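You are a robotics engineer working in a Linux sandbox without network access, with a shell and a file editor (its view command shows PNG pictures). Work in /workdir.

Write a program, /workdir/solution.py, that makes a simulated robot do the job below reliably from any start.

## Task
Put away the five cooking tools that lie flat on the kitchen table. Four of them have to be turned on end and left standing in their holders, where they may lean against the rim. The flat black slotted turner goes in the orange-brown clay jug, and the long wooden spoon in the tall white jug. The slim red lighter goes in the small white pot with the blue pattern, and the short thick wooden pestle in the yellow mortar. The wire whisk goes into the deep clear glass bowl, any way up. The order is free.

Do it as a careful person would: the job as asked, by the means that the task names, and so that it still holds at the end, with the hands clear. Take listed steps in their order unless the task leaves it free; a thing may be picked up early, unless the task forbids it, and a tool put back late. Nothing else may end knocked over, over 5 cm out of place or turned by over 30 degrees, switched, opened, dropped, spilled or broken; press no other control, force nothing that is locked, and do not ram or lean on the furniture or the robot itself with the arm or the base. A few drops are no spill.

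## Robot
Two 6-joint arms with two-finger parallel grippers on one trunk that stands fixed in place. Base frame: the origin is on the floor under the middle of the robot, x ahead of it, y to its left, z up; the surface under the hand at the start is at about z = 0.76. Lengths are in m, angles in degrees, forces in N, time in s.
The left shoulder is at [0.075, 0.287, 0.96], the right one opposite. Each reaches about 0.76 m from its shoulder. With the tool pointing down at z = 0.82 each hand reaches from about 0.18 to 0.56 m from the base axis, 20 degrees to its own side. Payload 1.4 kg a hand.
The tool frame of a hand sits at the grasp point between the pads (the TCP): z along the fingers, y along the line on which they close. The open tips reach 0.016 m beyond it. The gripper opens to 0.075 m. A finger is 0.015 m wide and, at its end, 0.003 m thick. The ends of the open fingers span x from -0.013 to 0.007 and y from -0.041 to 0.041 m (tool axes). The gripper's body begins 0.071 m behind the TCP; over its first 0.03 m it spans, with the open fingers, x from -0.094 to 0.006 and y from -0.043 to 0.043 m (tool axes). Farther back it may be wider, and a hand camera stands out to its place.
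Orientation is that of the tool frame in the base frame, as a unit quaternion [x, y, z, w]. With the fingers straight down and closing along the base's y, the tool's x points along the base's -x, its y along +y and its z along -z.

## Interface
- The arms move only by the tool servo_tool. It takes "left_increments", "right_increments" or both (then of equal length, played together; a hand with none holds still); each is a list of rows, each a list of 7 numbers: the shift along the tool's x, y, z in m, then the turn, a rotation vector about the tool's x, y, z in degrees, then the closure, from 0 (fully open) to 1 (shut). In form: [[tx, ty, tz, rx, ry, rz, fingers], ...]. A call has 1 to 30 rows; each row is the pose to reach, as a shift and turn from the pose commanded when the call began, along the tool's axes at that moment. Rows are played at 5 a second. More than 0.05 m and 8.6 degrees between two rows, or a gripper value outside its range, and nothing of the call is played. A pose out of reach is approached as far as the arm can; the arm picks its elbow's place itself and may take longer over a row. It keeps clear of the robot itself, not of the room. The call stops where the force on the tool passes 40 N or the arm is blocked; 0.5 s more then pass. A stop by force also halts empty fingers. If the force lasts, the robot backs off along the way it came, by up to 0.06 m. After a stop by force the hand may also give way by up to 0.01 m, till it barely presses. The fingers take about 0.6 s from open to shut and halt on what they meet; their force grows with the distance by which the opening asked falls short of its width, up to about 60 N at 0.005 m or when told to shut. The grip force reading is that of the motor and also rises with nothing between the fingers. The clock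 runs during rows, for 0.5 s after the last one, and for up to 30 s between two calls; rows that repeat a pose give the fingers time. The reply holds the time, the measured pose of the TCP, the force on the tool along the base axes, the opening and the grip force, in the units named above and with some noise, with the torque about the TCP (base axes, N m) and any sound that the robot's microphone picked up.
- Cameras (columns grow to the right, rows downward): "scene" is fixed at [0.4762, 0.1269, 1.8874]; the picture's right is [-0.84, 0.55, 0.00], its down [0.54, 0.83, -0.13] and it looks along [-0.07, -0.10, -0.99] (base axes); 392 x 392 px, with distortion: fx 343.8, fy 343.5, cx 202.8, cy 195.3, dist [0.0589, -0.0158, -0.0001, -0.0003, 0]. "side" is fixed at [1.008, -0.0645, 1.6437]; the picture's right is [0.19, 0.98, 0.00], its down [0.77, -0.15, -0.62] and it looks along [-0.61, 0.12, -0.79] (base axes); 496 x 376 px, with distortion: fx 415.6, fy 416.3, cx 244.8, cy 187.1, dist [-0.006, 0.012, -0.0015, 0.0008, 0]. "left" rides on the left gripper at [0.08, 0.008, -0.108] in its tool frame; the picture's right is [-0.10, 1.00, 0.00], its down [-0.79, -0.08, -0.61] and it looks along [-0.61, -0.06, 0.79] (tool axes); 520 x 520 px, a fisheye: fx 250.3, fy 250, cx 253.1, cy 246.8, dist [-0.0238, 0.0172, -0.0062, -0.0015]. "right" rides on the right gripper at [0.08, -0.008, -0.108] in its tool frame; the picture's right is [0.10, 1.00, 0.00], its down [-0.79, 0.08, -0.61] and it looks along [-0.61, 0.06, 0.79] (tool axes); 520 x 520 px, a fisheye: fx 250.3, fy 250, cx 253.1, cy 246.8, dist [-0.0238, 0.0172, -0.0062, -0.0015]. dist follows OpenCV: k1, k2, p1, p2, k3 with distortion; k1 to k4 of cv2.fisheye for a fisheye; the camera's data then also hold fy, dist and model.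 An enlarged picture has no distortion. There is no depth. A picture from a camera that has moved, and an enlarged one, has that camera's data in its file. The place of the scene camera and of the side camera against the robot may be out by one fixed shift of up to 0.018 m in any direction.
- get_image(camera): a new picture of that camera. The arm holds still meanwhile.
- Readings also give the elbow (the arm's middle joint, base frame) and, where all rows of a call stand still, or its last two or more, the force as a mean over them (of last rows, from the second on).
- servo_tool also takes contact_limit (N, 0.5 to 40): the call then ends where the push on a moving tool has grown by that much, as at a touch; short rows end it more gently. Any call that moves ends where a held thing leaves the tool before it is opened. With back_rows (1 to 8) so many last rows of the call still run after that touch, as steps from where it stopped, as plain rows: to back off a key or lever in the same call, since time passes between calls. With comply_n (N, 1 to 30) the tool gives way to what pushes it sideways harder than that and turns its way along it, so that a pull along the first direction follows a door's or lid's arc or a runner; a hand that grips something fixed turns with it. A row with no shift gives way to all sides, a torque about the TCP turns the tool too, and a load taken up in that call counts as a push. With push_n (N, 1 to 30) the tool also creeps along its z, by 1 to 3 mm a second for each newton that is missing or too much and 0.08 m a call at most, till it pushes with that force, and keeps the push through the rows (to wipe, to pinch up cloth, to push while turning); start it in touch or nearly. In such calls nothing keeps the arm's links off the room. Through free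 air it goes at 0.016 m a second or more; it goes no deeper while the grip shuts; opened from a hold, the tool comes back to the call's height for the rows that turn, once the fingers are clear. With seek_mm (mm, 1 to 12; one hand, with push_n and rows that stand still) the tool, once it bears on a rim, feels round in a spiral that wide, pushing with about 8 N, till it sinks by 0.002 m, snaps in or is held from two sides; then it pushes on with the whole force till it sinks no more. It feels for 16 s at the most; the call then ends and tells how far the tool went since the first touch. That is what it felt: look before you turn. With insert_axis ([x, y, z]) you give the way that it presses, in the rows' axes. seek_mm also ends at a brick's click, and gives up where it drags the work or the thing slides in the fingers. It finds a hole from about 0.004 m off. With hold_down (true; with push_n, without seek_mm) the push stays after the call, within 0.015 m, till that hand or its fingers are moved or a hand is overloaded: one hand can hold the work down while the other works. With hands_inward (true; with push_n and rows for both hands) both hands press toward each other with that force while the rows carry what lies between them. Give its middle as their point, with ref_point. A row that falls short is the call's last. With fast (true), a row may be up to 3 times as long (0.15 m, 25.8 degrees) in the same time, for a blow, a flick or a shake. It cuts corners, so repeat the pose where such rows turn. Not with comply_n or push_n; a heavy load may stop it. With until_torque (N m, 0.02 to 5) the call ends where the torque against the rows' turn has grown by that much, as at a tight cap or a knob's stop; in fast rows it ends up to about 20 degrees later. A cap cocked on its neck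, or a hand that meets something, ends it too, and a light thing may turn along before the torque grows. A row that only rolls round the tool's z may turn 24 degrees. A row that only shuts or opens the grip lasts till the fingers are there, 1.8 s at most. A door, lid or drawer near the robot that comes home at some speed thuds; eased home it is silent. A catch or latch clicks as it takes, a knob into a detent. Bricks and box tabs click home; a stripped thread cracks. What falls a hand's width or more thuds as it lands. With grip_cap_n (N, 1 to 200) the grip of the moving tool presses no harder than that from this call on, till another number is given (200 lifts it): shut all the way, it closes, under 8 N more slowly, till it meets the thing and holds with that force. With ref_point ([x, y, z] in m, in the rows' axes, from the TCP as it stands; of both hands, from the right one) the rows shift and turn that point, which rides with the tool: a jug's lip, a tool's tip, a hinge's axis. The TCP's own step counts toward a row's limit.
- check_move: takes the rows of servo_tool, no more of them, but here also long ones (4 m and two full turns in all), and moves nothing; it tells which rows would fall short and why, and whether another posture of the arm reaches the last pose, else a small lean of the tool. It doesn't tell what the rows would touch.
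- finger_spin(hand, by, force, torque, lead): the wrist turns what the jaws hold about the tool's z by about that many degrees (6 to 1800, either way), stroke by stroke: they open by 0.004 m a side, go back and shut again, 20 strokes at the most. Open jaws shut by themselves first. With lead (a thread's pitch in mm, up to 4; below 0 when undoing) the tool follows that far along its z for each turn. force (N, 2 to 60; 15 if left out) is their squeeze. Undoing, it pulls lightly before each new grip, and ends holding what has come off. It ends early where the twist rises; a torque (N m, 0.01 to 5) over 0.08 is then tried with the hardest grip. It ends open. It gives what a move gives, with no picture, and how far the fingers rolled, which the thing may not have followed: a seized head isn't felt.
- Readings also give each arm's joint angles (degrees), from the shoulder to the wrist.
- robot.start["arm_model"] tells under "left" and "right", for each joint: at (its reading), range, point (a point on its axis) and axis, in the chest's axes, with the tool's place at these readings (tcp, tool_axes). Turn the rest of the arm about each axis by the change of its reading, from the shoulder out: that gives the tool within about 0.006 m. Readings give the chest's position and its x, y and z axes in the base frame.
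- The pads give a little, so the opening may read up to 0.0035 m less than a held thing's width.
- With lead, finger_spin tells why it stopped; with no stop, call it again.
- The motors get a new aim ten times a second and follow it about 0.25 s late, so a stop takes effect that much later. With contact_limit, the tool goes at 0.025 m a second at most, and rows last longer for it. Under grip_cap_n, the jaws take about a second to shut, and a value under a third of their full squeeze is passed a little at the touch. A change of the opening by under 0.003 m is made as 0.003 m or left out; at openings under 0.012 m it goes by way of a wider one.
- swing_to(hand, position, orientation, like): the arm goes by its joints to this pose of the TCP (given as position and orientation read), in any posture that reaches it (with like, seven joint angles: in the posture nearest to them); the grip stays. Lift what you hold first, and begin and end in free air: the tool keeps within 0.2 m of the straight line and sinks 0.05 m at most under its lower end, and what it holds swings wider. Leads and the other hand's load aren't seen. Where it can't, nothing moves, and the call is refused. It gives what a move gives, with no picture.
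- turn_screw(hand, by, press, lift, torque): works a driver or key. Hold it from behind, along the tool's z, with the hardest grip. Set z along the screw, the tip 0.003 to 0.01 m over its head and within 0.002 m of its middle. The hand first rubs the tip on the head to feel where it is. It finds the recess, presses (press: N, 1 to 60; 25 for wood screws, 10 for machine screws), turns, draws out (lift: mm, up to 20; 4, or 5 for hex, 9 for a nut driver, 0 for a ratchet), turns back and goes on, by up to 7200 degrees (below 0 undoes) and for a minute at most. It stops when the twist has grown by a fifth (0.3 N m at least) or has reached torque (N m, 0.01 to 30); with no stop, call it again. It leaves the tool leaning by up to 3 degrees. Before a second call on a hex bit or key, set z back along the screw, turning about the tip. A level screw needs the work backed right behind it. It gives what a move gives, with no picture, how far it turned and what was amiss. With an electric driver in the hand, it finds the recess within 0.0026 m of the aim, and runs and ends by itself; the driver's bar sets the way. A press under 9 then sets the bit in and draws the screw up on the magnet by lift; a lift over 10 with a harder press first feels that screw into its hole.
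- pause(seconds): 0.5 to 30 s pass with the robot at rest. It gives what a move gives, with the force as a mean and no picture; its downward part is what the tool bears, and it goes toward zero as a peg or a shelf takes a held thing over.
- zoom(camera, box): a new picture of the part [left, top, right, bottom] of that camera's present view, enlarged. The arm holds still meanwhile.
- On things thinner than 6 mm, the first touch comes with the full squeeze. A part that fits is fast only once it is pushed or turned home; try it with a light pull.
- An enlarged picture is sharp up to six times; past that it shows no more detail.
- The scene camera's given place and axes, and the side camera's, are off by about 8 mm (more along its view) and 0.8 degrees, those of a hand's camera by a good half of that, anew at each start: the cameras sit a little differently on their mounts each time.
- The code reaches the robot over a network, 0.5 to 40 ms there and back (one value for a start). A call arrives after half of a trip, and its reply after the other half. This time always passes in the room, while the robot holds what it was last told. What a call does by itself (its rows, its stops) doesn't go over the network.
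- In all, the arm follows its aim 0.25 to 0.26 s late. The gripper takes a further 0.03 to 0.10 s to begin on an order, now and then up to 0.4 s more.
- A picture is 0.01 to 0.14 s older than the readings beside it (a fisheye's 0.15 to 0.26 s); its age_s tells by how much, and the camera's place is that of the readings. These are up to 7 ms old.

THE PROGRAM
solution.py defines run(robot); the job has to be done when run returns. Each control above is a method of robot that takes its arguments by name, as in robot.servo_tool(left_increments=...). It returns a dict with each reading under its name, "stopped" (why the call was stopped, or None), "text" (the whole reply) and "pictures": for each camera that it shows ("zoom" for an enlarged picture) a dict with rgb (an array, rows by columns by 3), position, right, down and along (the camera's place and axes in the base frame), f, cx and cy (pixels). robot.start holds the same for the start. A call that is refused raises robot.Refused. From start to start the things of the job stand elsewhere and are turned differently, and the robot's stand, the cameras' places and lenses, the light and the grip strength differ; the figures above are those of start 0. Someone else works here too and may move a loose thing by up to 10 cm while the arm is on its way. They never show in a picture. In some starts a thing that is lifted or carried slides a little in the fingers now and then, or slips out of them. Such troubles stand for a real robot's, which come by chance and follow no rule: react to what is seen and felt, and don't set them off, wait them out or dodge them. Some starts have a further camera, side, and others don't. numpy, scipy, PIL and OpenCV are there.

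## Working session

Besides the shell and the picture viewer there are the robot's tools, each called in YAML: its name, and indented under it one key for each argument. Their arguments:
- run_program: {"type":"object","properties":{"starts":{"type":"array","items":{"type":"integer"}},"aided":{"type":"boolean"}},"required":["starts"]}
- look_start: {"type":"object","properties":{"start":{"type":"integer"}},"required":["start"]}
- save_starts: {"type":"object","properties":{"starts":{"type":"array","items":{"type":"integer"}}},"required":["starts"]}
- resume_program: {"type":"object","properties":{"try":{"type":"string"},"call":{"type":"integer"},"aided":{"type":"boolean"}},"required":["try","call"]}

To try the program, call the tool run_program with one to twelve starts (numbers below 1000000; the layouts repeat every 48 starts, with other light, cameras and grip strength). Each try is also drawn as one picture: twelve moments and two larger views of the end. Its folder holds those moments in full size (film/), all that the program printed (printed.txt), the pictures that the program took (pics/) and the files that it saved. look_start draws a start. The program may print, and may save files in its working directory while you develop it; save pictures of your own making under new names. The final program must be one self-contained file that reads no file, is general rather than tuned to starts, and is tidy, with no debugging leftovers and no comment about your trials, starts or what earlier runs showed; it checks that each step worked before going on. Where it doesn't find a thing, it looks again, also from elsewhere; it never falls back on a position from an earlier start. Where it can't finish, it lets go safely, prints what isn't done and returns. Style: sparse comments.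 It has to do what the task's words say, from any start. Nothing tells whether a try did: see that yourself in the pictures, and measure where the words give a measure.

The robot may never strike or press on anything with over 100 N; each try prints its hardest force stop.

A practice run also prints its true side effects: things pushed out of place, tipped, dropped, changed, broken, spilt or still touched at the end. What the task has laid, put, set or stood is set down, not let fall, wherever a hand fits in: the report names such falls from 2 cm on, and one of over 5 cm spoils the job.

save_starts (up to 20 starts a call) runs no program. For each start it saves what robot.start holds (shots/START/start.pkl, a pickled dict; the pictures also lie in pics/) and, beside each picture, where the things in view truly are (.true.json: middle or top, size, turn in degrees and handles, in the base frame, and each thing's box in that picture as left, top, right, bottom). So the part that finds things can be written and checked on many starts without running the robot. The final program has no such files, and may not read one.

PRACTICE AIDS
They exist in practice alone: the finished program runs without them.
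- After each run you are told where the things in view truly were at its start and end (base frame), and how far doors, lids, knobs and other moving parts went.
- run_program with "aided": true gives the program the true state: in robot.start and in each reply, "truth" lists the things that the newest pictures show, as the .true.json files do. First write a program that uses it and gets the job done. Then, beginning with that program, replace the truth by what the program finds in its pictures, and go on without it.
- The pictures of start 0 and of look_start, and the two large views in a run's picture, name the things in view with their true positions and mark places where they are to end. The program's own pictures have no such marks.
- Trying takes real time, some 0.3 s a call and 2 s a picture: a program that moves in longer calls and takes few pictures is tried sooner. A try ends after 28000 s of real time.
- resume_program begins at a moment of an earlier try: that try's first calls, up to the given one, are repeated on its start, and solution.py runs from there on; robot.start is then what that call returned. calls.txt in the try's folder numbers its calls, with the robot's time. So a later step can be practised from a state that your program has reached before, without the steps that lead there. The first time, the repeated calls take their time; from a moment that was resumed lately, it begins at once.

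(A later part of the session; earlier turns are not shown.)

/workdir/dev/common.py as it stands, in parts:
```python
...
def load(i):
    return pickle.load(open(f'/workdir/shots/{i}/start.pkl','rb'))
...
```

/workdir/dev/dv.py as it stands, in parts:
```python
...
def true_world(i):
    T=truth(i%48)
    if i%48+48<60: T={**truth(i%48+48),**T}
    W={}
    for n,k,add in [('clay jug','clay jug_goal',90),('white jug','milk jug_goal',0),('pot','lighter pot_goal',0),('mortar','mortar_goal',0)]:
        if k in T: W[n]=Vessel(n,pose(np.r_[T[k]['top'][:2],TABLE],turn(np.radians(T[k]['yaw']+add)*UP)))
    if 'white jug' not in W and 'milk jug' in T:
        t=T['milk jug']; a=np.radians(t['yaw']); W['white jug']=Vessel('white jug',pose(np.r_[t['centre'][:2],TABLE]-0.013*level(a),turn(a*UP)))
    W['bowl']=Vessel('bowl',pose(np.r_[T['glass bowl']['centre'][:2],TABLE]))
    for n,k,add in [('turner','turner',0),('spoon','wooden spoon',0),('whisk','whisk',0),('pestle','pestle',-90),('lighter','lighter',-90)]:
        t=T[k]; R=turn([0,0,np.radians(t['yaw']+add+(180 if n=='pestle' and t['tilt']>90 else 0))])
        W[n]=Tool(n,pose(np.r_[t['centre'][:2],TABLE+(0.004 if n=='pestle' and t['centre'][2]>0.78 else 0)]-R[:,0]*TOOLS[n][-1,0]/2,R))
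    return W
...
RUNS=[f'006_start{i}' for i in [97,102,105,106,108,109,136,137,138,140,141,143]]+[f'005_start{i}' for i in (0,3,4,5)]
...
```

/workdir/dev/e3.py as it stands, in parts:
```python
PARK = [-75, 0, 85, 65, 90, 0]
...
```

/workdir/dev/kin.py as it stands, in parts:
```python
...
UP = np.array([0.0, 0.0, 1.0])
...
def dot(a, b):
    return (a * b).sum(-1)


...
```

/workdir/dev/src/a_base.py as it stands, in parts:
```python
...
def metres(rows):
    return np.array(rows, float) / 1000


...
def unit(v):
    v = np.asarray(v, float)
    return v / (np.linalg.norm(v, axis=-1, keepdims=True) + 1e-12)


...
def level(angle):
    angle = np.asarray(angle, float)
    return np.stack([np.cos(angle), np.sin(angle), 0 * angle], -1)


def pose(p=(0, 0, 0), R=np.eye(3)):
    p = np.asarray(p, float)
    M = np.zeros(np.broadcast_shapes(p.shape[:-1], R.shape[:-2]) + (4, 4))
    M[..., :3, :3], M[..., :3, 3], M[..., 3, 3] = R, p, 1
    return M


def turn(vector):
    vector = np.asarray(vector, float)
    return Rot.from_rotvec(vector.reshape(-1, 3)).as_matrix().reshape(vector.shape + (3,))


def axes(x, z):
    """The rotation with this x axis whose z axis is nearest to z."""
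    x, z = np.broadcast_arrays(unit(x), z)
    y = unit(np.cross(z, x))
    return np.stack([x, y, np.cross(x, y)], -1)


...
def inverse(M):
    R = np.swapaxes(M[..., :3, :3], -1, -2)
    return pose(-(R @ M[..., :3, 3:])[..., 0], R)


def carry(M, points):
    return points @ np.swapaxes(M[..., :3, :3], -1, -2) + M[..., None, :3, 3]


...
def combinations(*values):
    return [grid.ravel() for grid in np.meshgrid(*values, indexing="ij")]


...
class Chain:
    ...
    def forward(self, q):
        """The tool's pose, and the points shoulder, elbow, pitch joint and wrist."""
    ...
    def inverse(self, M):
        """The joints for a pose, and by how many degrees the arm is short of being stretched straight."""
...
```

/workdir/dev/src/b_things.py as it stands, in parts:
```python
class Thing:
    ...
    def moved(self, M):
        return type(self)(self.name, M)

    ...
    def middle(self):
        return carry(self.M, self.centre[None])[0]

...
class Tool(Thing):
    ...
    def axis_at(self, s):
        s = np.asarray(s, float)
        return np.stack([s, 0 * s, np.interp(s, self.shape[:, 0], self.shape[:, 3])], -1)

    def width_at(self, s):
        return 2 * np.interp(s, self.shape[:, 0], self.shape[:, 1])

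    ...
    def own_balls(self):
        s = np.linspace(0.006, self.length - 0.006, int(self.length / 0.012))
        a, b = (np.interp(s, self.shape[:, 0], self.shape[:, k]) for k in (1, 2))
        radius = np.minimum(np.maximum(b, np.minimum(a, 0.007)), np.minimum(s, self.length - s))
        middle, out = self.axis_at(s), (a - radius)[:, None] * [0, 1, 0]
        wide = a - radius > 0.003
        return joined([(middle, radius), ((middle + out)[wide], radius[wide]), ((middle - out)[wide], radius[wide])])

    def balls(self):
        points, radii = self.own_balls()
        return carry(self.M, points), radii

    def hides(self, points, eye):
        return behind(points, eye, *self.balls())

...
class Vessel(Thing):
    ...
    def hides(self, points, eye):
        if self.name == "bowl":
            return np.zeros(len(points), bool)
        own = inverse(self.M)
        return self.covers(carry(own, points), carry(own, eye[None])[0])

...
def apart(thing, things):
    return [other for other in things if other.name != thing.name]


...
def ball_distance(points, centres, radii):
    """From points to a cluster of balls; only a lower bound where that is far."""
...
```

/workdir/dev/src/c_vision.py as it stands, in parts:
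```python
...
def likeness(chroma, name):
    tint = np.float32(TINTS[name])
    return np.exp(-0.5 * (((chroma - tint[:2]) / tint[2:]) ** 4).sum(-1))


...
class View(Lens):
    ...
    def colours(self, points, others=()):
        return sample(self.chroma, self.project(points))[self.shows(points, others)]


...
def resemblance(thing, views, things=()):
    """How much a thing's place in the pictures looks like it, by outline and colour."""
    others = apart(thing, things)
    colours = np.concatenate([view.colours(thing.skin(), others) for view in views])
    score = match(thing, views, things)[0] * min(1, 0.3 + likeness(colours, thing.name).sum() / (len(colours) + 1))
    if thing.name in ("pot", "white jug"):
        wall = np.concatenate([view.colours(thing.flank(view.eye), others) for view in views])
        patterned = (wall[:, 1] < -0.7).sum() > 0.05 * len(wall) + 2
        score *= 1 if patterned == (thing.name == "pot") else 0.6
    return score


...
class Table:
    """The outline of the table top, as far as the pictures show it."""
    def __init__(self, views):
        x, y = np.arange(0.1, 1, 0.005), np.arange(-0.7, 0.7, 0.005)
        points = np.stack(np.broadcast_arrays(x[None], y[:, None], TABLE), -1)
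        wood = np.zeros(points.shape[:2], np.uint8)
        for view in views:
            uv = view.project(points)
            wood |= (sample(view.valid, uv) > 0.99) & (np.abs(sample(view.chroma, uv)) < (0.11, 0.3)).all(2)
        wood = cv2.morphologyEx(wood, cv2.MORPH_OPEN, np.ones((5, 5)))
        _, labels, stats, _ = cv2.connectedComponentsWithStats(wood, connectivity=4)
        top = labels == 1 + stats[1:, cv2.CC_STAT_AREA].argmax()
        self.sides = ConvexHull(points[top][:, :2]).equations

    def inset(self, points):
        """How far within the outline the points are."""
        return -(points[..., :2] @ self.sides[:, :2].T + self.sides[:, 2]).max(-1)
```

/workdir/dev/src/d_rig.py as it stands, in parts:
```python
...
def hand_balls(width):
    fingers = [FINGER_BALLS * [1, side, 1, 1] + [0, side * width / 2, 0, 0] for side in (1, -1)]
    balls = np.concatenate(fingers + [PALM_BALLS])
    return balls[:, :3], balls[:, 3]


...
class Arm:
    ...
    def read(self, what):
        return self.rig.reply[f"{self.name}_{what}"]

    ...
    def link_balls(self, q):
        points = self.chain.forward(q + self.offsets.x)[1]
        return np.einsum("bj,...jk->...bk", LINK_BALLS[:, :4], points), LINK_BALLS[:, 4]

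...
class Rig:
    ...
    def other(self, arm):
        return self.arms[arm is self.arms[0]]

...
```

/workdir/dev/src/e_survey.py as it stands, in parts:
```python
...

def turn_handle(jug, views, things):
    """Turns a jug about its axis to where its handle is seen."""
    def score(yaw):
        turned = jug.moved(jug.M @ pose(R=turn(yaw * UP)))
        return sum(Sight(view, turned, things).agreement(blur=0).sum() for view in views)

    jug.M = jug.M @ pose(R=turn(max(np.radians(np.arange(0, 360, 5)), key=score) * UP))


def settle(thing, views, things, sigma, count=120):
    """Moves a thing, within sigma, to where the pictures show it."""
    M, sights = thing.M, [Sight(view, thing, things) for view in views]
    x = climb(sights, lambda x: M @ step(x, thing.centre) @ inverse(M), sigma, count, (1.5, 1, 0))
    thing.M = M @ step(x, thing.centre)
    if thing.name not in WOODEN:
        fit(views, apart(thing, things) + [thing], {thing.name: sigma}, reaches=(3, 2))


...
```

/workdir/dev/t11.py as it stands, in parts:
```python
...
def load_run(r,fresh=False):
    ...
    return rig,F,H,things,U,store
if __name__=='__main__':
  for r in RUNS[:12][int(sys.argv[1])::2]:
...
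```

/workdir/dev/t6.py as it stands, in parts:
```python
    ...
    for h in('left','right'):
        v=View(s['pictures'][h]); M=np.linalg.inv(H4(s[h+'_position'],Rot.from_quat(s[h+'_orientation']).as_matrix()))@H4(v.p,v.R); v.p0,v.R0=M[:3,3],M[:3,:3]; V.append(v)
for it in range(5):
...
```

```bash
cd /workdir/dev; python3 - <<'E'
c=open('src/c_vision.py').read()
c=c.replace("< (0.11, 0.3)).all(2)","< (0.07, 0.18)).all(2)")
c=c.replace("patterned = (wall[:, 1] < -0.7).sum() > 0.05 * len(wall) + 2","patterned = 0.05 * len(wall) + 2 < (wall[:, 1] < -0.7).sum() < 0.6 * len(wall)")
open('src/c_vision.py','w').write(c)
e=open('src/e_survey.py').read()
i=e.index('def turn_handle'); j=e.index('def settle')
e=e[:i]+'''def turn_handle(jug, views, things):
    """Turns a jug about its axis to where something of its colour stands out from it."""
    def score(M):
        points, total = carry(M, jug.handle), 0
        for view in views:
            beyond = points + 0.3 * unit(points - view.eye)
            clear = ~np.any([thing.hides(beyond, view.eye) for thing in things if thing.name in VESSELS], 0)
            total += (likeness(view.colours(points[clear], things), jug.name) - 0.4).sum() if clear.any() else 0
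        return total

    jug.M = max(jug.M @ pose(R=turn(np.radians(np.arange(0, 360, 5))[:, None] * UP)), key=score)


'''+e[j:]
open('src/e_survey.py','w').write(e)
E
cat > t9.py <<'E'
from t11 import *
import gc
for r in RUNS[:12]:
    rig=F=H=store=None; gc.collect()
    rig,F,H,things,U,store=load_run(r); S=[v for v in F if v.cam=='scene']; o=[]
    for t in things:
        if t.name in HANDLES:
            for V in (S,S+H):
                x=t.M[:3,0].copy(); c=t.moved(t.M@pose(R=turn(UP))); turn_handle(c,V,things); o.append(round(np.degrees(np.arccos(np.clip(dot(x,c.M[:3,0]),-1,1)))))
    table=Table(S)
    print(r,o,table.inset(np.array([[.3,0],[.3,-.4],[.3,.3],[.5,.4],[.5,-.5]])))
E
python3 t9.py
cat > src/f_plan.py <<'E'


# For each tool: its holder, the height of that holder's floor, and the stations where it may be gripped (mm).
HOLDERS = {"pestle": ("mortar", 14), "spoon": ("white jug", 5), "turner": ("clay jug", 5), "lighter": ("pot", 5),
           "whisk": ("bowl", 9)}
# Ways to stand each tool: the station of its foot, how far that is from the holder's axis and above the floor,
# the leans in degrees, the stations where it may be gripped (the best first), and a cost.
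STANDS = {
    "pestle": [(0, 0, 4, (22, 8), (130, 115, 145), 0), (170, 0, 4, (20, 8), (55, 40), 3)],
    "spoon": [(0, 0, 1, (8,), (185, 172, 198), 0), (299, 0, 1, (8,), (110, 90, 70), 1.5)],
    "turner": [(0, 0, 2, (11,), (195, 205), 0), (327, 0, 4, (8,), (100, 80, 60), 1.5)],
    "lighter": [(0, 0, 2, (10,), (112, 118), 0), (132, 0, 1, (10,), (20, 14), 0.7)],
    "whisk": [(0, -45, 14, (62,), (105, 90), 0), (289, -50, 25, (62,), (70, 90, 50), 1)],
}
FINGER_TIPS = metres([(5, 0, 16), (-10.5, 0, 16), (-14, 0, 12), (-25, 0, -1)])
HOVER = 0.06


def shortfall(value, wanted):
    return np.clip(1 - value / wanted, 0, None) ** 2


class Planner:
    """Grips, placings and paths for one arm among the things."""

    def __init__(self, arm, things):
        self.arm, self.things, self.other = arm, things, arm.rig.other(arm).balls()

    def distance(self, centres, radii, things):
        x, z = centres[..., 0], centres[..., 2]
        base, far = np.maximum(x - 0.15, z - 0.91), np.maximum(0.88 - x, z - 1.02)
        distances = [base, far, ball_distance(centres, *self.other) - 0.015] + [thing.distance(centres) for thing in things]
        return (np.min(distances, 0) - radii).min(-1)

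    def clearance(self, q, width, load=None, ignore=(), table=True):
        """For each posture, how far the arm, and the load (a tool in the hand's frame), keep from everything."""
        M = self.arm.forward(q)
        hand, radii = hand_balls(width)
        links, thick = self.arm.link_balls(q)
        hand = carry(M, hand)
        things = [thing for thing in self.things if thing.name not in ignore]
        least = [self.distance(hand, radii, things), self.distance(links[:, 4:], thick[4:], things) - 0.008,
                 (hand[..., 2] - TABLE - radii)[:, 0 if table else 2 * len(FINGER_BALLS):].min(1)]
        if load is not None:
            centres, sizes = (part[::2] for part in load.balls())
            centres = carry(M, centres)
            own = np.linalg.norm(centres[:, :, None] - links[:, None, :-2], axis=-1) - thick[:-2] - sizes[:, None]
            least += [self.distance(centres, sizes, things), (centres[..., 2] - TABLE - sizes).min(1), own.min((1, 2))]
        return np.min(least, 0)

    def rate(self, stages, width, ignore, table):
        """The cost of going straight through stages of poses: infinite where the arm can't or would touch."""
        margin = np.min([self.arm.inverse(M)[1] for M in stages], 0)
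        cost, able = np.full(len(margin), np.inf), np.nonzero(margin > 2)[0]
        if len(able):
            room = np.min([self.clearance(self.arm.inverse(M[able])[0], width, None, ignore, table) for M in stages], 0)
            cost[able] = np.where(room > 0.004, 3 * shortfall(margin[able], 12) + 6 * shortfall(room, 0.028), np.inf)
        return cost

    def grips(self, tool, stations, spare):
        """Poses in which the hand, spare wider than the tool, may take it from the table, and their costs."""
        k, tilt, roll, facing = combinations(np.arange(len(stations)), np.radians(np.arange(-30, 31, 10)),
                                             np.radians([0, -8, 8, -16, 16]), (1, -1))
        s = metres(stations)[k]
        along = unit(tool.M[:3, 0] * [1, 1, 0])
        down = np.sin(roll)[:, None] * np.cross(UP, along) - np.cos(roll)[:, None] * UP
        cos, sin = np.cos(tilt)[:, None], np.sin(tilt)[:, None]
        M = pose(carry(tool.M, tool.axis_at(s)), axes(facing[:, None] * (cos * along - sin * down), cos * down + sin * along))
        width, slope = tool.width_at(s), np.abs(np.sin(roll))
        lowest = carry(M, FINGER_TIPS)[..., 2].min(1) - (width + spare) / 2 * slope - TABLE
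        rise = np.maximum(0.0015 - lowest, 0)
        bite = M[:, 2, 3] - TABLE - (lowest + rise + (width + spare / 2) * slope)
        M[:, :3, 3] -= (rise / np.cos(roll))[:, None] * down
        cost = 0.3 * k + (tilt / 0.6) ** 2 + (roll / 0.25) ** 2 + 4 * shortfall(bite, 0.005)
        cost += self.rate([pose(h * UP) @ M for h in (0, HOVER / 2, HOVER)], width.max() + spare, [tool.name], False)
        centres, radii = hand_balls(width.min())
        rest = centres[:, 2] < -0.008
        cost[(tool.distance(carry(M, centres[rest])) - radii[rest]).min(1) < -0.002] = np.inf
        return M[cost < np.inf], cost[cost < np.inf]

    def placings(self, tool, holder, stand):
        """Poses of the tool as it is let go in its holder, the shifts to where it enters, and their costs."""
        foot, out, up, leans = stand[:4]
        k, way, roll = combinations(np.arange(len(leans)), np.radians(np.arange(0, 360, 45)), np.radians(np.arange(0, 360, 15)))
        lean = np.radians(leans)[k][:, None]
        x = np.sin(lean) * level(way) + np.cos(lean) * UP
        at = holder.M[:3, 3] + (out * level(way) + (HOLDERS[tool.name][1] + up) * UP) / 1000
        end = pose(tool.axis_at(foot / 1000), turn(np.pi * UP * (foot > 0)))
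        T = pose(at, axes(x, UP) @ turn(roll[:, None] * [1, 0, 0])) @ inverse(end)
        centres, radii = (part[::2] for part in tool.own_balls())
        room = self.distance(carry(T, centres), radii, apart(holder, apart(tool, self.things)))
        return T, pose((holder.middle[2] + 0.025 - at[:, 2:]) * UP), np.where(room > 0.01, 0.5 * k + 3 * shortfall(room, 0.04), np.inf)

    def put(self, load, holder, stand, placings=None):
        """The best pose of the hand to stand its load in the holder, the pose above it, and the cost."""
        T, entry, cost = placings or self.placings(load, holder, stand)
        M = T @ inverse(load.M)
        stages = [M, pose(entry[:, :3, 3] / 2) @ M, entry @ M, M @ pose(-0.04 * UP)]
        cost = cost + self.rate(stages, 0.045, [load.name], True)
        best = cost.argmin()
        return M[best], stages[2][best], cost[best]
E
cat > t22.py <<'E'
from dv import *
import sys
class Fake:
    def __init__(s): s.start=load(0)
rig=Rig(Fake())
rig.reply=dict(rig.reply)
def setq(a,q):
    M=a.chain.forward(np.array(q,float))[0]; rig.reply[a.name+'_position']=M[:3,3]; rig.reply[a.name+'_orientation']=Rot.from_matrix(M[:3,:3]).as_quat(); a.command=M
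for a in rig.arms: setq(a,PARK)
def world(i):
    W=true_world(i)
    if 'white jug' not in W: W['white jug']=Vessel('white jug',pose((W['clay jug'].M[:3,3]+W['mortar'].M[:3,3])/2+[0,0.02,0]))
    W['cup']=Vessel('cup',pose(W['mortar'].M[:3,3]+([-0.06,-0.14,0] if i!=41 else [-.04,-.17,0])))
    return W
if __name__=='__main__':
  for i in range(int(sys.argv[1]),48,2):
    W=world(i); o=f'{i:2d}'; t0=time.time()
    for n in ['pestle','spoon','turner','whisk','lighter']:
        res=[]
        for a in rig.arms:
            P=Planner(a,list(W.values())); tool=W[n]; holder=W[HOLDERS[n][0]]
            for si,stand in enumerate(STANDS[n]):
                G,gc=P.grips(tool,stand[4],0.024); pl=P.placings(tool,holder,stand); best=np.inf; bk=None
                for k in np.argsort(gc)[:40]:
                    if gc[k]>=best: break
                    M,A,c=P.put(tool.moved(inverse(G[k])@tool.M),holder,stand,pl)
                    if c+gc[k]<best: best=c+gc[k]; bk=gc[k]
                res.append((best,gc.min() if len(gc) else np.inf))
        o+=f' {n[:3]} '+' '.join((f'{c:4.1f}' if c<np.inf else '   g' if g==np.inf else '   p') for c,g in res)+' |'
        if n=='pestle': del W[n]
    print(o,round(time.time()-t0),flush=True)
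E
export OMP_NUM_THREADS=1 OPENBLAS_NUM_THREADS=1; (timeout 500 python3 t22.py 0 > /tmp/o0 2>&1 & timeout 500 python3 t22.py 1 > /tmp/o1 2>&1; wait); cat /tmp/o0 /tmp/o1 | sort -n
```

```text
006_start97 [17, 17, 3, 3] [-0.05 -0.05 -0.08  0.02  0.15]
006_start102 [7, 12, 3, 3] [0.05 0.05 0.05 0.02 0.02]
006_start105 [7, 7, 3, 3] [-0.06 -0.06 -0.06  0.07  0.03]
006_start106 [7, 7, 3, 3] [-0.   -0.   -0.    0.07  0.14]
006_start108 [12, 12, 3, 2] [-0.05 -0.05 -0.05  0.07  0.07]
006_start109 [7, 2, 2, 3] [0.19 0.06 0.06 0.02 0.12]
006_start136 [7, 12, 3, 3] [-0.05 -0.05 -0.05  0.02  0.1 ]
006_start137 [7, 7, 3, 3] [0.06 0.05 0.04 0.07 0.06]
006_start138 [7, 12] [-0.   -0.   -0.    0.07  0.09]
006_start140 [7, 12, 2, 2] [0.17 0.07 0.1  0.12 0.09]
006_start141 [12, 12, 3, 3] [0.04 0.   0.02 0.02 0.07]
006_start143 [7, 12, 2, 2] [-0.   -0.   -0.    0.07  0.08]
 0 pes    g    g    p  4.1 | spo    p    p  0.0  0.5 | tur  0.7  0.0    g    p | whi  1.1  0.7    g    g | lig    p  9.5    p    p | 1
 1 pes    g    g    p  4.2 | spo    g    p  0.0  1.6 | tur  2.0  0.1    g    p | whi  6.0  3.9    g    g | lig    g    p    g    g | 1
 2 pes    g    g  9.2  4.3 | spo    g    p  0.0  3.1 | tur  0.2  3.7    p  6.8 | whi  2.8  2.8    g    g | lig    g  5.4 12.3    p | 1
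 3 pes    g    g  5.3  8.2 | spo    p  6.6  0.0    p | tur  2.5  0.0    p    p | whi  2.6  0.0    g    g | lig    g  7.9    g    p | 1
 4 pes    g    g  8.9  4.8 | spo    p    p  0.0  0.7 | tur  0.1  2.5    p    g | whi  0.6  0.0    g    g | lig    p  3.2 12.0    p | 1
 5 pes    g    g  9.6  5.2 | spo    p    p  0.0  0.3 | tur  3.1  0.1    p    g | whi  2.4  0.9    p    p | lig    g  9.3    p    g | 1
 6 pes    g    g    p  4.0 | spo  5.2    p  0.4  1.6 | tur  0.2  0.1    g    p | whi  2.1  0.4    g    g | lig    g  9.5    g 22.2 | 1
 7 pes    g    g  9.7  4.1 | spo  6.0    p  0.4  0.4 | tur  0.4  2.8    p    g | whi  5.0  1.3    g    g | lig    p  5.3    g    g | 1
 8 pes    g    g  9.2  6.8 | spo    g    p  0.1  0.1 | tur  2.9  0.0    p    g | whi  3.7  0.5    p  2.6 | lig    p    p    p    p | 1
 9 pes    g    g    p    p | spo    g  8.5  0.0    p | tur  0.4  3.2    p    g | whi  4.4  0.2    g    g | lig    g    p    g    g | 1
10 pes    g    g  8.7  6.9 | spo    p    p  0.0  0.1 | tur  1.6  0.4    p    p | whi  4.7  0.1    g    g | lig    g 11.2    p    g | 1
11 pes    g    g  9.4  4.1 | spo  6.2    p  0.0  3.4 | tur  0.1  3.5    p    g | whi  4.5  3.8    g    g | lig    p  3.6    g    g | 1
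12 pes    g    g  9.4  6.5 | spo    g    p  1.2  0.4 | tur  3.6  0.1    p    g | whi  6.7  2.7    p    p | lig    g    g    g    g | 1
13 pes    g    g    p  7.0 | spo    g    p  0.5  0.0 | tur  0.6  1.5    p    p | whi  4.7  0.2    g    g | lig    p    p  6.6    p | 1
14 pes    g    g  9.5  5.0 | spo  6.2    p  0.0  0.4 | tur  0.6  0.5    g    g | whi  2.8  0.4    g    g | lig    p  3.3    g    g | 1
15 pes    g    g  9.0  4.3 | spo    p    p  0.0  0.1 | tur  1.7  0.4    g    p | whi  1.9  0.5    p  4.1 | lig    p  6.7    p    p | 1
16 pes    g    g  8.7  6.6 | spo    p    p  0.0  0.1 | tur  0.3  2.6    p    g | whi  3.0  0.7    g    g | lig    p  3.8    p    p | 1
17 pes    g    g  8.5  5.4 | spo    p    p  0.2  0.0 | tur  3.2  0.0  7.5    p | whi  2.6  0.2    g    g | lig    p    g    p    g | 1
18 pes    g    g    p  6.2 | spo    p    p  0.4  0.0 | tur  0.9  0.1  5.6    p | whi  2.9  0.0    g    g | lig    p 11.5 20.7    p | 1
19 pes    g    g  7.6  6.6 | spo    p    p  0.0  0.0 | tur  2.9  0.0    g    p | whi  1.8  0.1    g    g | lig    p 23.3    p    p | 1
20 pes    g    g    p  4.1 | spo  6.0    p  0.0  0.7 | tur  0.2  3.0    p    g | whi    p  1.6    g    g | lig    p  3.5    g    g | 1
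21 pes    g    g  9.5  4.1 | spo  1.9    p  0.1  0.4 | tur  2.8  0.0    g    p | whi  1.8  0.3    g    p | lig    p  5.2    p    p | 1
22 pes    g    g    p  4.1 | spo    g    p  0.0  1.4 | tur  2.3  0.1    p    p | whi  2.6  0.3    g    g | lig    g    p  8.1    p | 1
23 pes    g    g    p  4.1 | spo    p    p  0.0  0.0 | tur  1.4  0.3    p    g | whi  3.5  0.5    g    g | lig    p    p    p    g | 1
24 pes    g    g  9.4  4.3 | spo    g    p  0.0  0.0 | tur  0.3  0.6    p    p | whi  1.5  0.0    g    g | lig    p    p    p    p | 1
25 pes    g    g  9.4    p | spo    p    p  0.0  0.0 | tur  0.2  2.3    p    g | whi  1.0  0.3    g    g | lig 16.3  4.7  7.5    p | 1
26 pes    g    g    p  4.1 | spo    p    p  0.0  0.7 | tur  0.5  1.2    g    p | whi  4.8  2.0    g    g | lig    p 10.1    p    p | 1
27 pes    g    g  7.6  6.7 | spo  3.3    p  0.1  0.8 | tur  0.1  2.6    p    g | whi  1.6  0.0    g    g | lig    p  3.3    p    g | 1
28 pes    g    g  9.6  7.4 | spo    g    p  0.1  0.1 | tur  2.1  1.6    p    g | whi  5.7  2.0    g    g | lig    p 22.6    g    g | 1
29 pes    g    g  9.4  4.3 | spo    p    p  0.0  0.0 | tur  0.1  0.0    p    p | whi  1.5  0.1    g    g | lig    g  3.7    p    g | 1
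30 pes    g    g  8.5  6.9 | spo    p    p  0.0  0.0 | tur  0.3  3.2    p    p | whi  2.7  0.1    g    g | lig    g 11.2    p    g | 1
31 pes    g    g  9.5  4.3 | spo    p    p  0.0  0.6 | tur  0.4  3.1    p    g | whi  5.4  3.6    g    g | lig    p  3.7    p    p | 1
32 pes    g    g  9.5  4.3 | spo    p    p  0.0  0.8 | tur  0.1  2.2    p    g | whi  2.9  2.1    g    g | lig    p  8.8    p    p | 1
33 pes    g    g  9.5  4.3 | spo    p    p  0.0  0.1 | tur  0.1  0.6    p    p | whi  1.8  0.5    g    g | lig    g 22.0    p    g | 1
34 pes    g    g    p  4.1 | spo    g    p  0.0  2.7 | tur  0.3  3.6    p  6.0 | whi  1.6  0.0    g    g | lig    g    p  9.6    p | 1
35 pes    g    g  9.0  4.1 | spo  3.4    p  0.1  0.0 | tur  0.4  0.5    p    g | whi  2.6  0.9    g    g | lig    p  3.5 22.5    p | 1
36 pes    g    g  9.4  4.2 | spo    p    p  0.0  0.6 | tur  0.6  2.0    p    g | whi  2.6  0.1    g    g | lig    p    p    p    p | 1
37 pes    g    g  9.3  6.7 | spo    g    p  0.0  0.7 | tur  0.3  2.6    p    p | whi  1.4  0.8    g    g | lig    p    p    p    p | 1
38 pes    g    g  9.5  4.9 | spo  6.8    p  0.0  0.2 | tur  0.3  0.5    p    g | whi  1.2  0.0    g    g | lig    p 24.2    g    g | 1
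39 pes    g    g    p  4.1 | spo    p    p  0.1  0.4 | tur  0.4  3.8    p    g | whi  4.1  0.0    g    g | lig    p    p    p    p | 1
40 pes    g    g    p  6.9 | spo    g    p  0.0  1.6 | tur  1.7  0.6    p    p | whi  8.0  0.3    g    g | lig    g    g    g    g | 1
41 pes    g    g  1.0    p | spo    p    p  0.0    p | tur  2.5  0.0    p    p | whi  2.2  2.7    g    p | lig    g 10.2    p    g | 1
42 pes    g    g    p  4.2 | spo    p    p  0.0  0.6 | tur  0.4  0.5    p    g | whi    p  1.7    g    g | lig    p    g    p    g | 1
43 pes    g    g  9.5  4.2 | spo    p    p  0.4  0.3 | tur  0.4  2.8    p    g | whi  4.1  0.0    g    g | lig    p 11.2 12.5    p | 1
44 pes    g    g  7.5  6.4 | spo  2.1    p  0.1  0.2 | tur  0.7  0.0    g    p | whi  1.7  0.0    g    g | lig    p  9.9    p    g | 1
45 pes    g    g    p  7.1 | spo    g    p  1.4  0.0 | tur  0.7  1.3    p    p | whi  3.4  0.9    p    p | lig    p 12.3  6.6    p | 1
46 pes    g    g    p  4.1 | spo    p    p  0.1  0.4 | tur  4.2  0.0    g    p | whi  2.9  0.7    g    g | lig    p  6.6    p    p | 1
47 pes    g    g    p  4.1 | spo    p    p  0.0  0.0 | tur  0.5  0.0    p    p | whi  5.3  1.0    g    g | lig    p 10.2    p    p | 1
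```

```bash
cd /workdir/dev; ls -la . src; cat src/a_base.py
```

```text
.:
total 220
drwxr-xr-x 3 agent agent  4096 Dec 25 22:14 .
drwxr-xr-x 8 agent agent  4096 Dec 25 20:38 ..
-rw-r--r-- 1 agent agent 10790 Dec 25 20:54 X.pkl
-rw-r--r-- 1 agent agent 65038 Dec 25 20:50 cal.pkl
-rw-r--r-- 1 agent agent  2896 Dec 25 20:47 common.py
-rw-r--r-- 1 agent agent  2270 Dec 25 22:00 dv.py
-rw-r--r-- 1 agent agent  1638 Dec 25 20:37 e1.py
-rw-r--r-- 1 agent agent  1584 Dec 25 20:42 e2.py
-rw-r--r-- 1 agent agent   826 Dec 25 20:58 e3.py
-rw-r--r-- 1 agent agent  3862 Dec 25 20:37 explib.py
-rw-r--r-- 1 agent agent  3758 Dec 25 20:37 kin.py
-rw-r--r-- 1 agent agent  1920 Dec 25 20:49 models.py
drwxr-xr-x 2 agent agent  4096 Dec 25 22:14 src
-rw-r--r-- 1 agent agent   609 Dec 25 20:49 t1.py
-rw-r--r-- 1 agent agent  1750 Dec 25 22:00 t10.py
-rw-r--r-- 1 agent agent  1899 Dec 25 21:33 t11.py
-rw-r--r-- 1 agent agent   262 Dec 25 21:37 t12.py
-rw-r--r-- 1 agent agent  2544 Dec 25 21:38 t13.py
-rw-r--r-- 1 agent agent   630 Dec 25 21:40 t14.py
-rw-r--r-- 1 agent agent  1665 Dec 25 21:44 t15.py
-rw-r--r-- 1 agent agent  2722 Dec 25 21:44 t16.py
-rw-r--r-- 1 agent agent  1296 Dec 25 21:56 t17.py
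-rw-r--r-- 1 agent agent   563 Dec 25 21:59 t18.py
-rw-r--r-- 1 agent agent  1574 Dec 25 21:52 t19.py
-rw-r--r-- 1 agent agent   771 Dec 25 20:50 t2.py
-rw-r--r-- 1 agent agent  1433 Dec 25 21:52 t20.py
-rw-r--r-- 1 agent agent   611 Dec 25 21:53 t21.py
-rw-r--r-- 1 agent agent  1544 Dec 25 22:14 t22.py
-rw-r--r-- 1 agent agent  1083 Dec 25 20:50 t3.py
-rw-r--r-- 1 agent agent  4768 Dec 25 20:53 t4.py
-rw-r--r-- 1 agent agent  1070 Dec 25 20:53 t5.py
-rw-r--r-- 1 agent agent  3625 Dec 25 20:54 t6.py
-rw-r--r-- 1 agent agent   850 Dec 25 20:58 t7.py
-rw-r--r-- 1 agent agent   920 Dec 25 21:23 t8.py
-rw-r--r-- 1 agent agent   512 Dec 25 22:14 t9.py
-rw-r--r-- 1 agent agent  5904 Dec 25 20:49 vis.py

src:
total 64
drwxr-xr-x 2 agent agent  4096 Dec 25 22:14 .
drwxr-xr-x 3 agent agent  4096 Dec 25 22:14 ..
-rw-r--r-- 1 agent agent 11213 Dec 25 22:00 a_base.py
-rw-r--r-- 1 agent agent  6687 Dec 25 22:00 b_things.py
-rw-r--r-- 1 agent agent 15891 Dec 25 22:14 c_vision.py
-rw-r--r-- 1 agent agent  6795 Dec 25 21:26 d_rig.py
-rw-r--r-- 1 agent agent  2518 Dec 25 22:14 e_survey.py
-rw-r--r-- 1 agent agent  6247 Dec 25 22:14 f_plan.py
"""Puts five cooking tools away in their holders.

The outlines of known shapes are matched in the pictures of all cameras. The same matches calibrate the
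cameras and the arms. Poses are 4 x 4 matrices in the base frame; joints are in degrees.
"""
import copy

import cv2
import numpy as np
from scipy.spatial import ConvexHull
from scipy.spatial.transform import Rotation as Rot

TABLE = 0.76
UP = np.array([0.0, 0.0, 1.0])


def metres(rows):
    return np.array(rows, float) / 1000


# Stations along each tool in mm: place, half width, half thickness, height of the middle as it lies.
TOOLS = {
    "pestle": metres([(0, 0, 0, 19), (1, 13, 13, 19), (3, 14.5, 14.5, 19), (20, 20, 20, 19), (40, 17.5, 17.5, 19),
                      (70, 13.2, 13.2, 19), (110, 12.2, 12.2, 19), (150, 11.2, 11.2, 19), (164, 14, 14, 19),
                      (168, 9, 9, 19), (170, 0, 0, 19)]),
    "lighter": metres([(0, 0, 0, 6), (0.2, 9, 5, 6), (2, 11.4, 6.3, 6), (82, 11.4, 6.3, 6), (86, 9.4, 5.3, 6),
                       (123, 9.4, 5.3, 6), (124, 3.5, 3.5, 6), (131, 3.2, 3.2, 6), (132, 0, 0, 6)]),
    "whisk": metres([(0, 0, 0, 10), (1, 2, 2, 10), (10, 2, 2, 10), (12, 10, 10, 10), (120, 10.3, 10.3, 17.5),
                     (127, 6, 6, 18.5), (150, 8, 8, 21), (182, 14.6, 14.6, 23.5), (212, 23, 23, 25.5),
                     (242, 26.7, 26.7, 27.5), (265, 22, 22, 28), (280, 13.5, 13.5, 29), (289, 0, 0, 29)]),
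    "spoon": metres([(0, 0, 0, 8.5), (2, 4.7, 4.7, 8.5), (6, 6.4, 6.4, 8.5), (212, 4.9, 4.9, 8), (220, 12, 5, 8),
                     (230, 19, 5, 8), (245, 23.5, 5, 8.5), (258, 24.4, 5, 9), (275, 22, 4, 9.5), (290, 13.5, 3, 10),
                     (299, 0, 0, 10.5)]),
    "turner": metres([(0, 0, 0, 8), (4, 9.5, 6, 8), (12, 12, 7.5, 8), (45, 12.4, 7.5, 9), (80, 10.4, 7, 9.5),
                      (121, 8, 6, 12), (123, 4.3, 4, 12), (170, 4.4, 4, 15.5), (227, 4.5, 4, 7), (228, 20, 2, 4),
                      (233, 25, 2, 3.5), (257, 36.8, 2, 2), (316, 38.5, 2, 9), (324, 33.7, 2, 10), (327, 25, 2, 10.5),
                      (327.2, 0, 0, 10.5)]),
}
# Outer wall of each vessel in mm: height, radius. A cup is any small vessel that isn't part of the job.
VESSELS = {
    "mortar": metres([(0, 43.5), (25, 47), (50, 54), (70, 61), (86.5, 65)]),
    "pot": metres([(0, 34), (10, 37), (95.5, 39)]),
    "bowl": metres([(0, 40), (18, 62), (34, 75), (50, 82), (70.5, 92)]),
    "white jug": metres([(0, 40), (25, 45.5), (48, 49.5), (90, 42), (125, 36), (152, 40.5)]),
    "clay jug": metres([(0, 43), (20, 52), (55, 55.5), (100, 49), (135, 52), (166, 56)]),
    "cup": metres([(0, 31), (95, 38)]),
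}
# Middle line of the jugs' handles in mm: radius, height.
HANDLES = {
    "white jug": metres([(37, 128), (60, 127), (72, 102), (66, 70), (49, 56)]),
    "clay jug": metres([(54, 138), (68, 136), (78, 108), (75, 76), (58, 62)]),
}
HANDLE_RADIUS = 0.005
# Colour against the table's, as logarithms of red over green and green over blue; then how far each may stray.
WHITE, WOOD = (-0.19, -0.37, 0.09, 0.2), (0, -0.03, 0.07, 0.2)
TINTS = {"pestle": WOOD, "spoon": WOOD, "turner": WHITE, "whisk": (-0.11, -0.25, 0.15, 0.3),
         "lighter": (0.7, -0.45, 0.45, 0.25), "mortar": (-0.02, 1.1, 0.12, 0.5), "pot": WHITE, "white jug": WHITE,
         "clay jug": (0.33, 0.15, 0.2, 0.5), "bowl": (-0.09, -0.17, 0.12, 0.22), "cup": (-0.2, -0.4, 0.3, 0.5)}
# Wood hardly differs from the table, so its edge is told from a shadow's by the colours across it: the share
# of that cue, and the weights of log red, green and blue at TAPS outside the edge.
TAPS = metres([-6, -3, 0, 3, 6])
WOODEN = {
    "pestle": (0.3, [(0.7, -4.4, 3.1), (9.5, -2.1, -4.7), (2.9, -4.2, 1.9), (-8.2, 2.4, 0.7), (-4.9, 8.3, -1)]),
    "spoon": (0.55, [(8.3, -6.1, -0.1), (10.5, -15.2, 6.2), (-2.6, -3.6, 0.8), (-10.7, 14.5, -4.4), (-5.5, 10.4, -2.5)]),
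}
# Two edges of an open finger as its own camera sees them, in the tool frame.
FINGER_EDGES = [metres([(3.7, 40.7, 15.9), (3.7, 41.3, 13.2), (3.7, 43.8, -1.3), (3.7, 45.9, -11.6), (3.7, 63.9, -55)]),
                metres([(-10.3, 38.7, 15.2), (-13.4, 38.7, 12.1), (-24.5, 38.7, -1.3), (-36, 38.7, -21.9)])]
# Balls that fill the hand, in the tool frame: x, y, z, radius. A finger's y counts from its pad.
FINGER_BALLS = metres([(1, 2, 12, 4), (-7, 2, 11, 4), (0, 3, 1, 6), (-16, 3, 0, 5), (-1, 5, -14, 8), (-27, 4, -14, 6),
                       (-2, 11, -31, 10), (-22, 10, -32, 10), (-43, 8, -32, 8), (-4, 14, -50, 13), (-30, 14, -50, 13),
                       (-57, 13, -49, 12), (-83, 14, -58, 12)])
PALM_BALLS = metres([(x, y, -71, 17) for x in (-78, -44, -6) for y in (-30, 0, 30)]
                    + [(-44, 0, -98, 30), (-44, 0, -126, 30), (-78, 0, -88, 17), (86, 0, -113, 20)]
                    + [(x, 0, -113, 8) for x in (0, 18, 36, 54)])
# Corners of what a finger and half the palm hide from their camera.
FINGER_HULL = metres([(4, -1, 17), (4, 4, 17), (-11, -1, 16), (-40, -1, -20), (-83, -1, -55), (-83, 20, -55), (4, 27, -55)])
PALM_HULL = metres([(4, 60, -69), (-94, 45, -55), (4, 45, -85), (-14, 35, -140)])
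# Balls that fill an arm: the shares of shoulder, elbow, pitch joint and wrist in the centre, and the radius.
LINK_BALLS = np.array([(1 - t, t, 0, 0, 0.05) for t in np.linspace(0, 1, 5)]
                      + [(0, 1 - t, t, 0, 0.042) for t in np.linspace(0.17, 0.83, 5)]
                      + [(0, 0, 1, 0, 0.048), (0, 0, 0, 1, 0.05)])
OPEN = 0.075
PARK = np.array([-75, 0, 85, 65, 90, 0])
SURVEY = np.array([(-10, -20, 108, 55, 50, -35), (-4, -8, 102, 69, 83, -2), (19, 8, 89, 66, 90, -72),
                   (50, 21, 67, 70, 123, 53), (26, 14, 78, 39, 95, 4), (21, 16, 79, 63, 87, 84)])


def unit(v):
    v = np.asarray(v, float)
    return v / (np.linalg.norm(v, axis=-1, keepdims=True) + 1e-12)


def dot(a, b):
    return (a * b).sum(-1)


def level(angle):
    angle = np.asarray(angle, float)
    return np.stack([np.cos(angle), np.sin(angle), 0 * angle], -1)


def pose(p=(0, 0, 0), R=np.eye(3)):
    p = np.asarray(p, float)
    M = np.zeros(np.broadcast_shapes(p.shape[:-1], R.shape[:-2]) + (4, 4))
    M[..., :3, :3], M[..., :3, 3], M[..., 3, 3] = R, p, 1
    return M


def turn(vector):
    vector = np.asarray(vector, float)
    return Rot.from_rotvec(vector.reshape(-1, 3)).as_matrix().reshape(vector.shape + (3,))


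def axes(x, z):
    """The rotation with this x axis whose z axis is nearest to z."""
    x, z = np.broadcast_arrays(unit(x), z)
    y = unit(np.cross(z, x))
    return np.stack([x, y, np.cross(x, y)], -1)


def step(twist, pivot=np.zeros(3)):
    """The motion of a twist: a rotation vector about the pivot, then a shift."""
    R = turn(twist[..., :3])
    return pose(twist[..., 3:] + pivot - R @ pivot, R)


def twist_of(M):
    return np.r_[Rot.from_matrix(M[:3, :3]).as_rotvec(), M[:3, 3]]


def inverse(M):
    R = np.swapaxes(M[..., :3, :3], -1, -2)
    return pose(-(R @ M[..., :3, 3:])[..., 0], R)


def carry(M, points):
    return points @ np.swapaxes(M[..., :3, :3], -1, -2) + M[..., None, :3, 3]


def spaced(rows, gap, columns=3):
    """Evenly spaced rows along a polyline."""
    arc = np.r_[0, np.cumsum(np.linalg.norm(np.diff(rows[:, :columns], axis=0), axis=1))]
    at = np.linspace(0, arc[-1], int(arc[-1] / gap) + 2)
    return np.stack([np.interp(at, arc, column) for column in rows.T], -1)


def segments(lines):
    """Middles and directions of the pieces of polylines."""
    lines = np.asarray(lines)
    return (lines[:, 1:] + lines[:, :-1]).reshape(-1, 3) / 2, unit(np.diff(lines, axis=1)).reshape(-1, 3)


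def joined(pairs):
    return tuple(np.concatenate(part) for part in zip(*pairs))


def combinations(*values):
    return [grid.ravel() for grid in np.meshgrid(*values, indexing="ij")]


def spread(degrees, millimetres):
    """The standard deviations of a twist."""
    return np.r_[np.radians(np.broadcast_to(degrees, 3)), np.broadcast_to(millimetres, 3) / 1000]


class Unknown:
    """A few numbers to be estimated, which are expected to be near zero."""

    def __init__(self, sigma):
        self.sigma = np.asarray(sigma, float) + 1e-7
        self.x = np.zeros(len(self.sigma))


class Chain:
    """Closed-form kinematics of one arm. Its joints: yaw, shoulder, elbow, pitch, bend, roll."""

    def __init__(self, model, chest):
        point = np.array(model["point"]) + chest
        self.side = -np.sign(model["axis"][0][2])
        self.limits = np.delete(np.array(model["range"]), 2, 0)
        self.base = np.r_[point[0, :2], point[1, 2]]
        self.offset = np.linalg.norm(point[1] - self.base)
        self.upper = np.linalg.norm(point[3] - point[1])
        self.fore = np.linalg.norm(point[4] - point[3])
        self.crook = np.radians(model["at"][1] + model["at"][3]) - np.arccos((point[4, 2] - point[3, 2]) / self.fore)
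        bend_axis = np.array(model["axis"][5])
        wrist = point[5] + bend_axis * dot(point[4] - point[5], bend_axis)
        self.link = np.linalg.norm(wrist - point[4])
        self.tool = np.array(model["tool_axes"]) @ (np.array(model["tcp"]) + chest - wrist) * [1, 0, 1]

    def forward(self, q):
        """The tool's pose, and the points shoulder, elbow, pitch joint and wrist."""
        q = np.radians(q)
        out = level(-self.side * q[..., 0])

        def way(angle):
            return np.sin(angle)[..., None] * out + np.cos(angle)[..., None] * UP

        shoulder = self.base + self.offset * out
        elbow = shoulder + self.upper * way(q[..., 1])
        knuckle = elbow + self.fore * way(q[..., 1] + q[..., 2] - self.crook)
        pitch = q[..., 1] + q[..., 2] + q[..., 3]
        wrist = knuckle + self.link * way(pitch)
        bend, roll = self.side * (q[..., 4:5] - np.pi / 2), -self.side * q[..., 5:6]
        z = np.cos(bend) * way(pitch) + np.sin(bend) * np.cross(UP, out)
        under = way(pitch + np.pi / 2)
        R = axes(np.cos(roll) * under + np.sin(roll) * np.cross(z, under), z)
        return pose(wrist + R @ self.tool, R), np.stack([shoulder, elbow, knuckle, wrist], -2)

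    def inverse(self, M):
        """The joints for a pose, and by how many degrees the arm is short of being stretched straight."""
        wrist = M[..., :3, 3] - M[..., :3, :3] @ self.tool - self.base
        out = unit(wrist * [1, 1, 0])
        x, z = M[..., :3, 0], M[..., :3, 2]
        pitch = np.arctan2(dot(z, out), z[..., 2]) % (2 * np.pi)
        bend = np.arcsin(np.clip(dot(z, np.cross(UP, out)), -1, 1))
        under = np.cos(pitch)[..., None] * out - np.sin(pitch)[..., None] * UP
        roll = np.arctan2(dot(x, np.cross(z, under)), dot(x, under))
        r = dot(wrist, out) - self.offset - self.link * np.sin(pitch)
        h = wrist[..., 2] - self.link * np.cos(pitch)
        fold = np.arccos(np.clip((r * r + h * h - self.upper ** 2 - self.fore ** 2) / (2 * self.upper * self.fore), -1, 1))
        shoulder = np.arctan2(r, h) - np.arctan2(self.fore * np.sin(fold), self.upper + self.fore * np.cos(fold))
        elbow = fold + self.crook
        q = [-self.side * np.arctan2(out[..., 1], out[..., 0]), shoulder, elbow, pitch - shoulder - elbow,
             np.pi / 2 + self.side * bend, -self.side * roll]
        return np.degrees(np.stack(q, -1)), np.degrees(fold)
```

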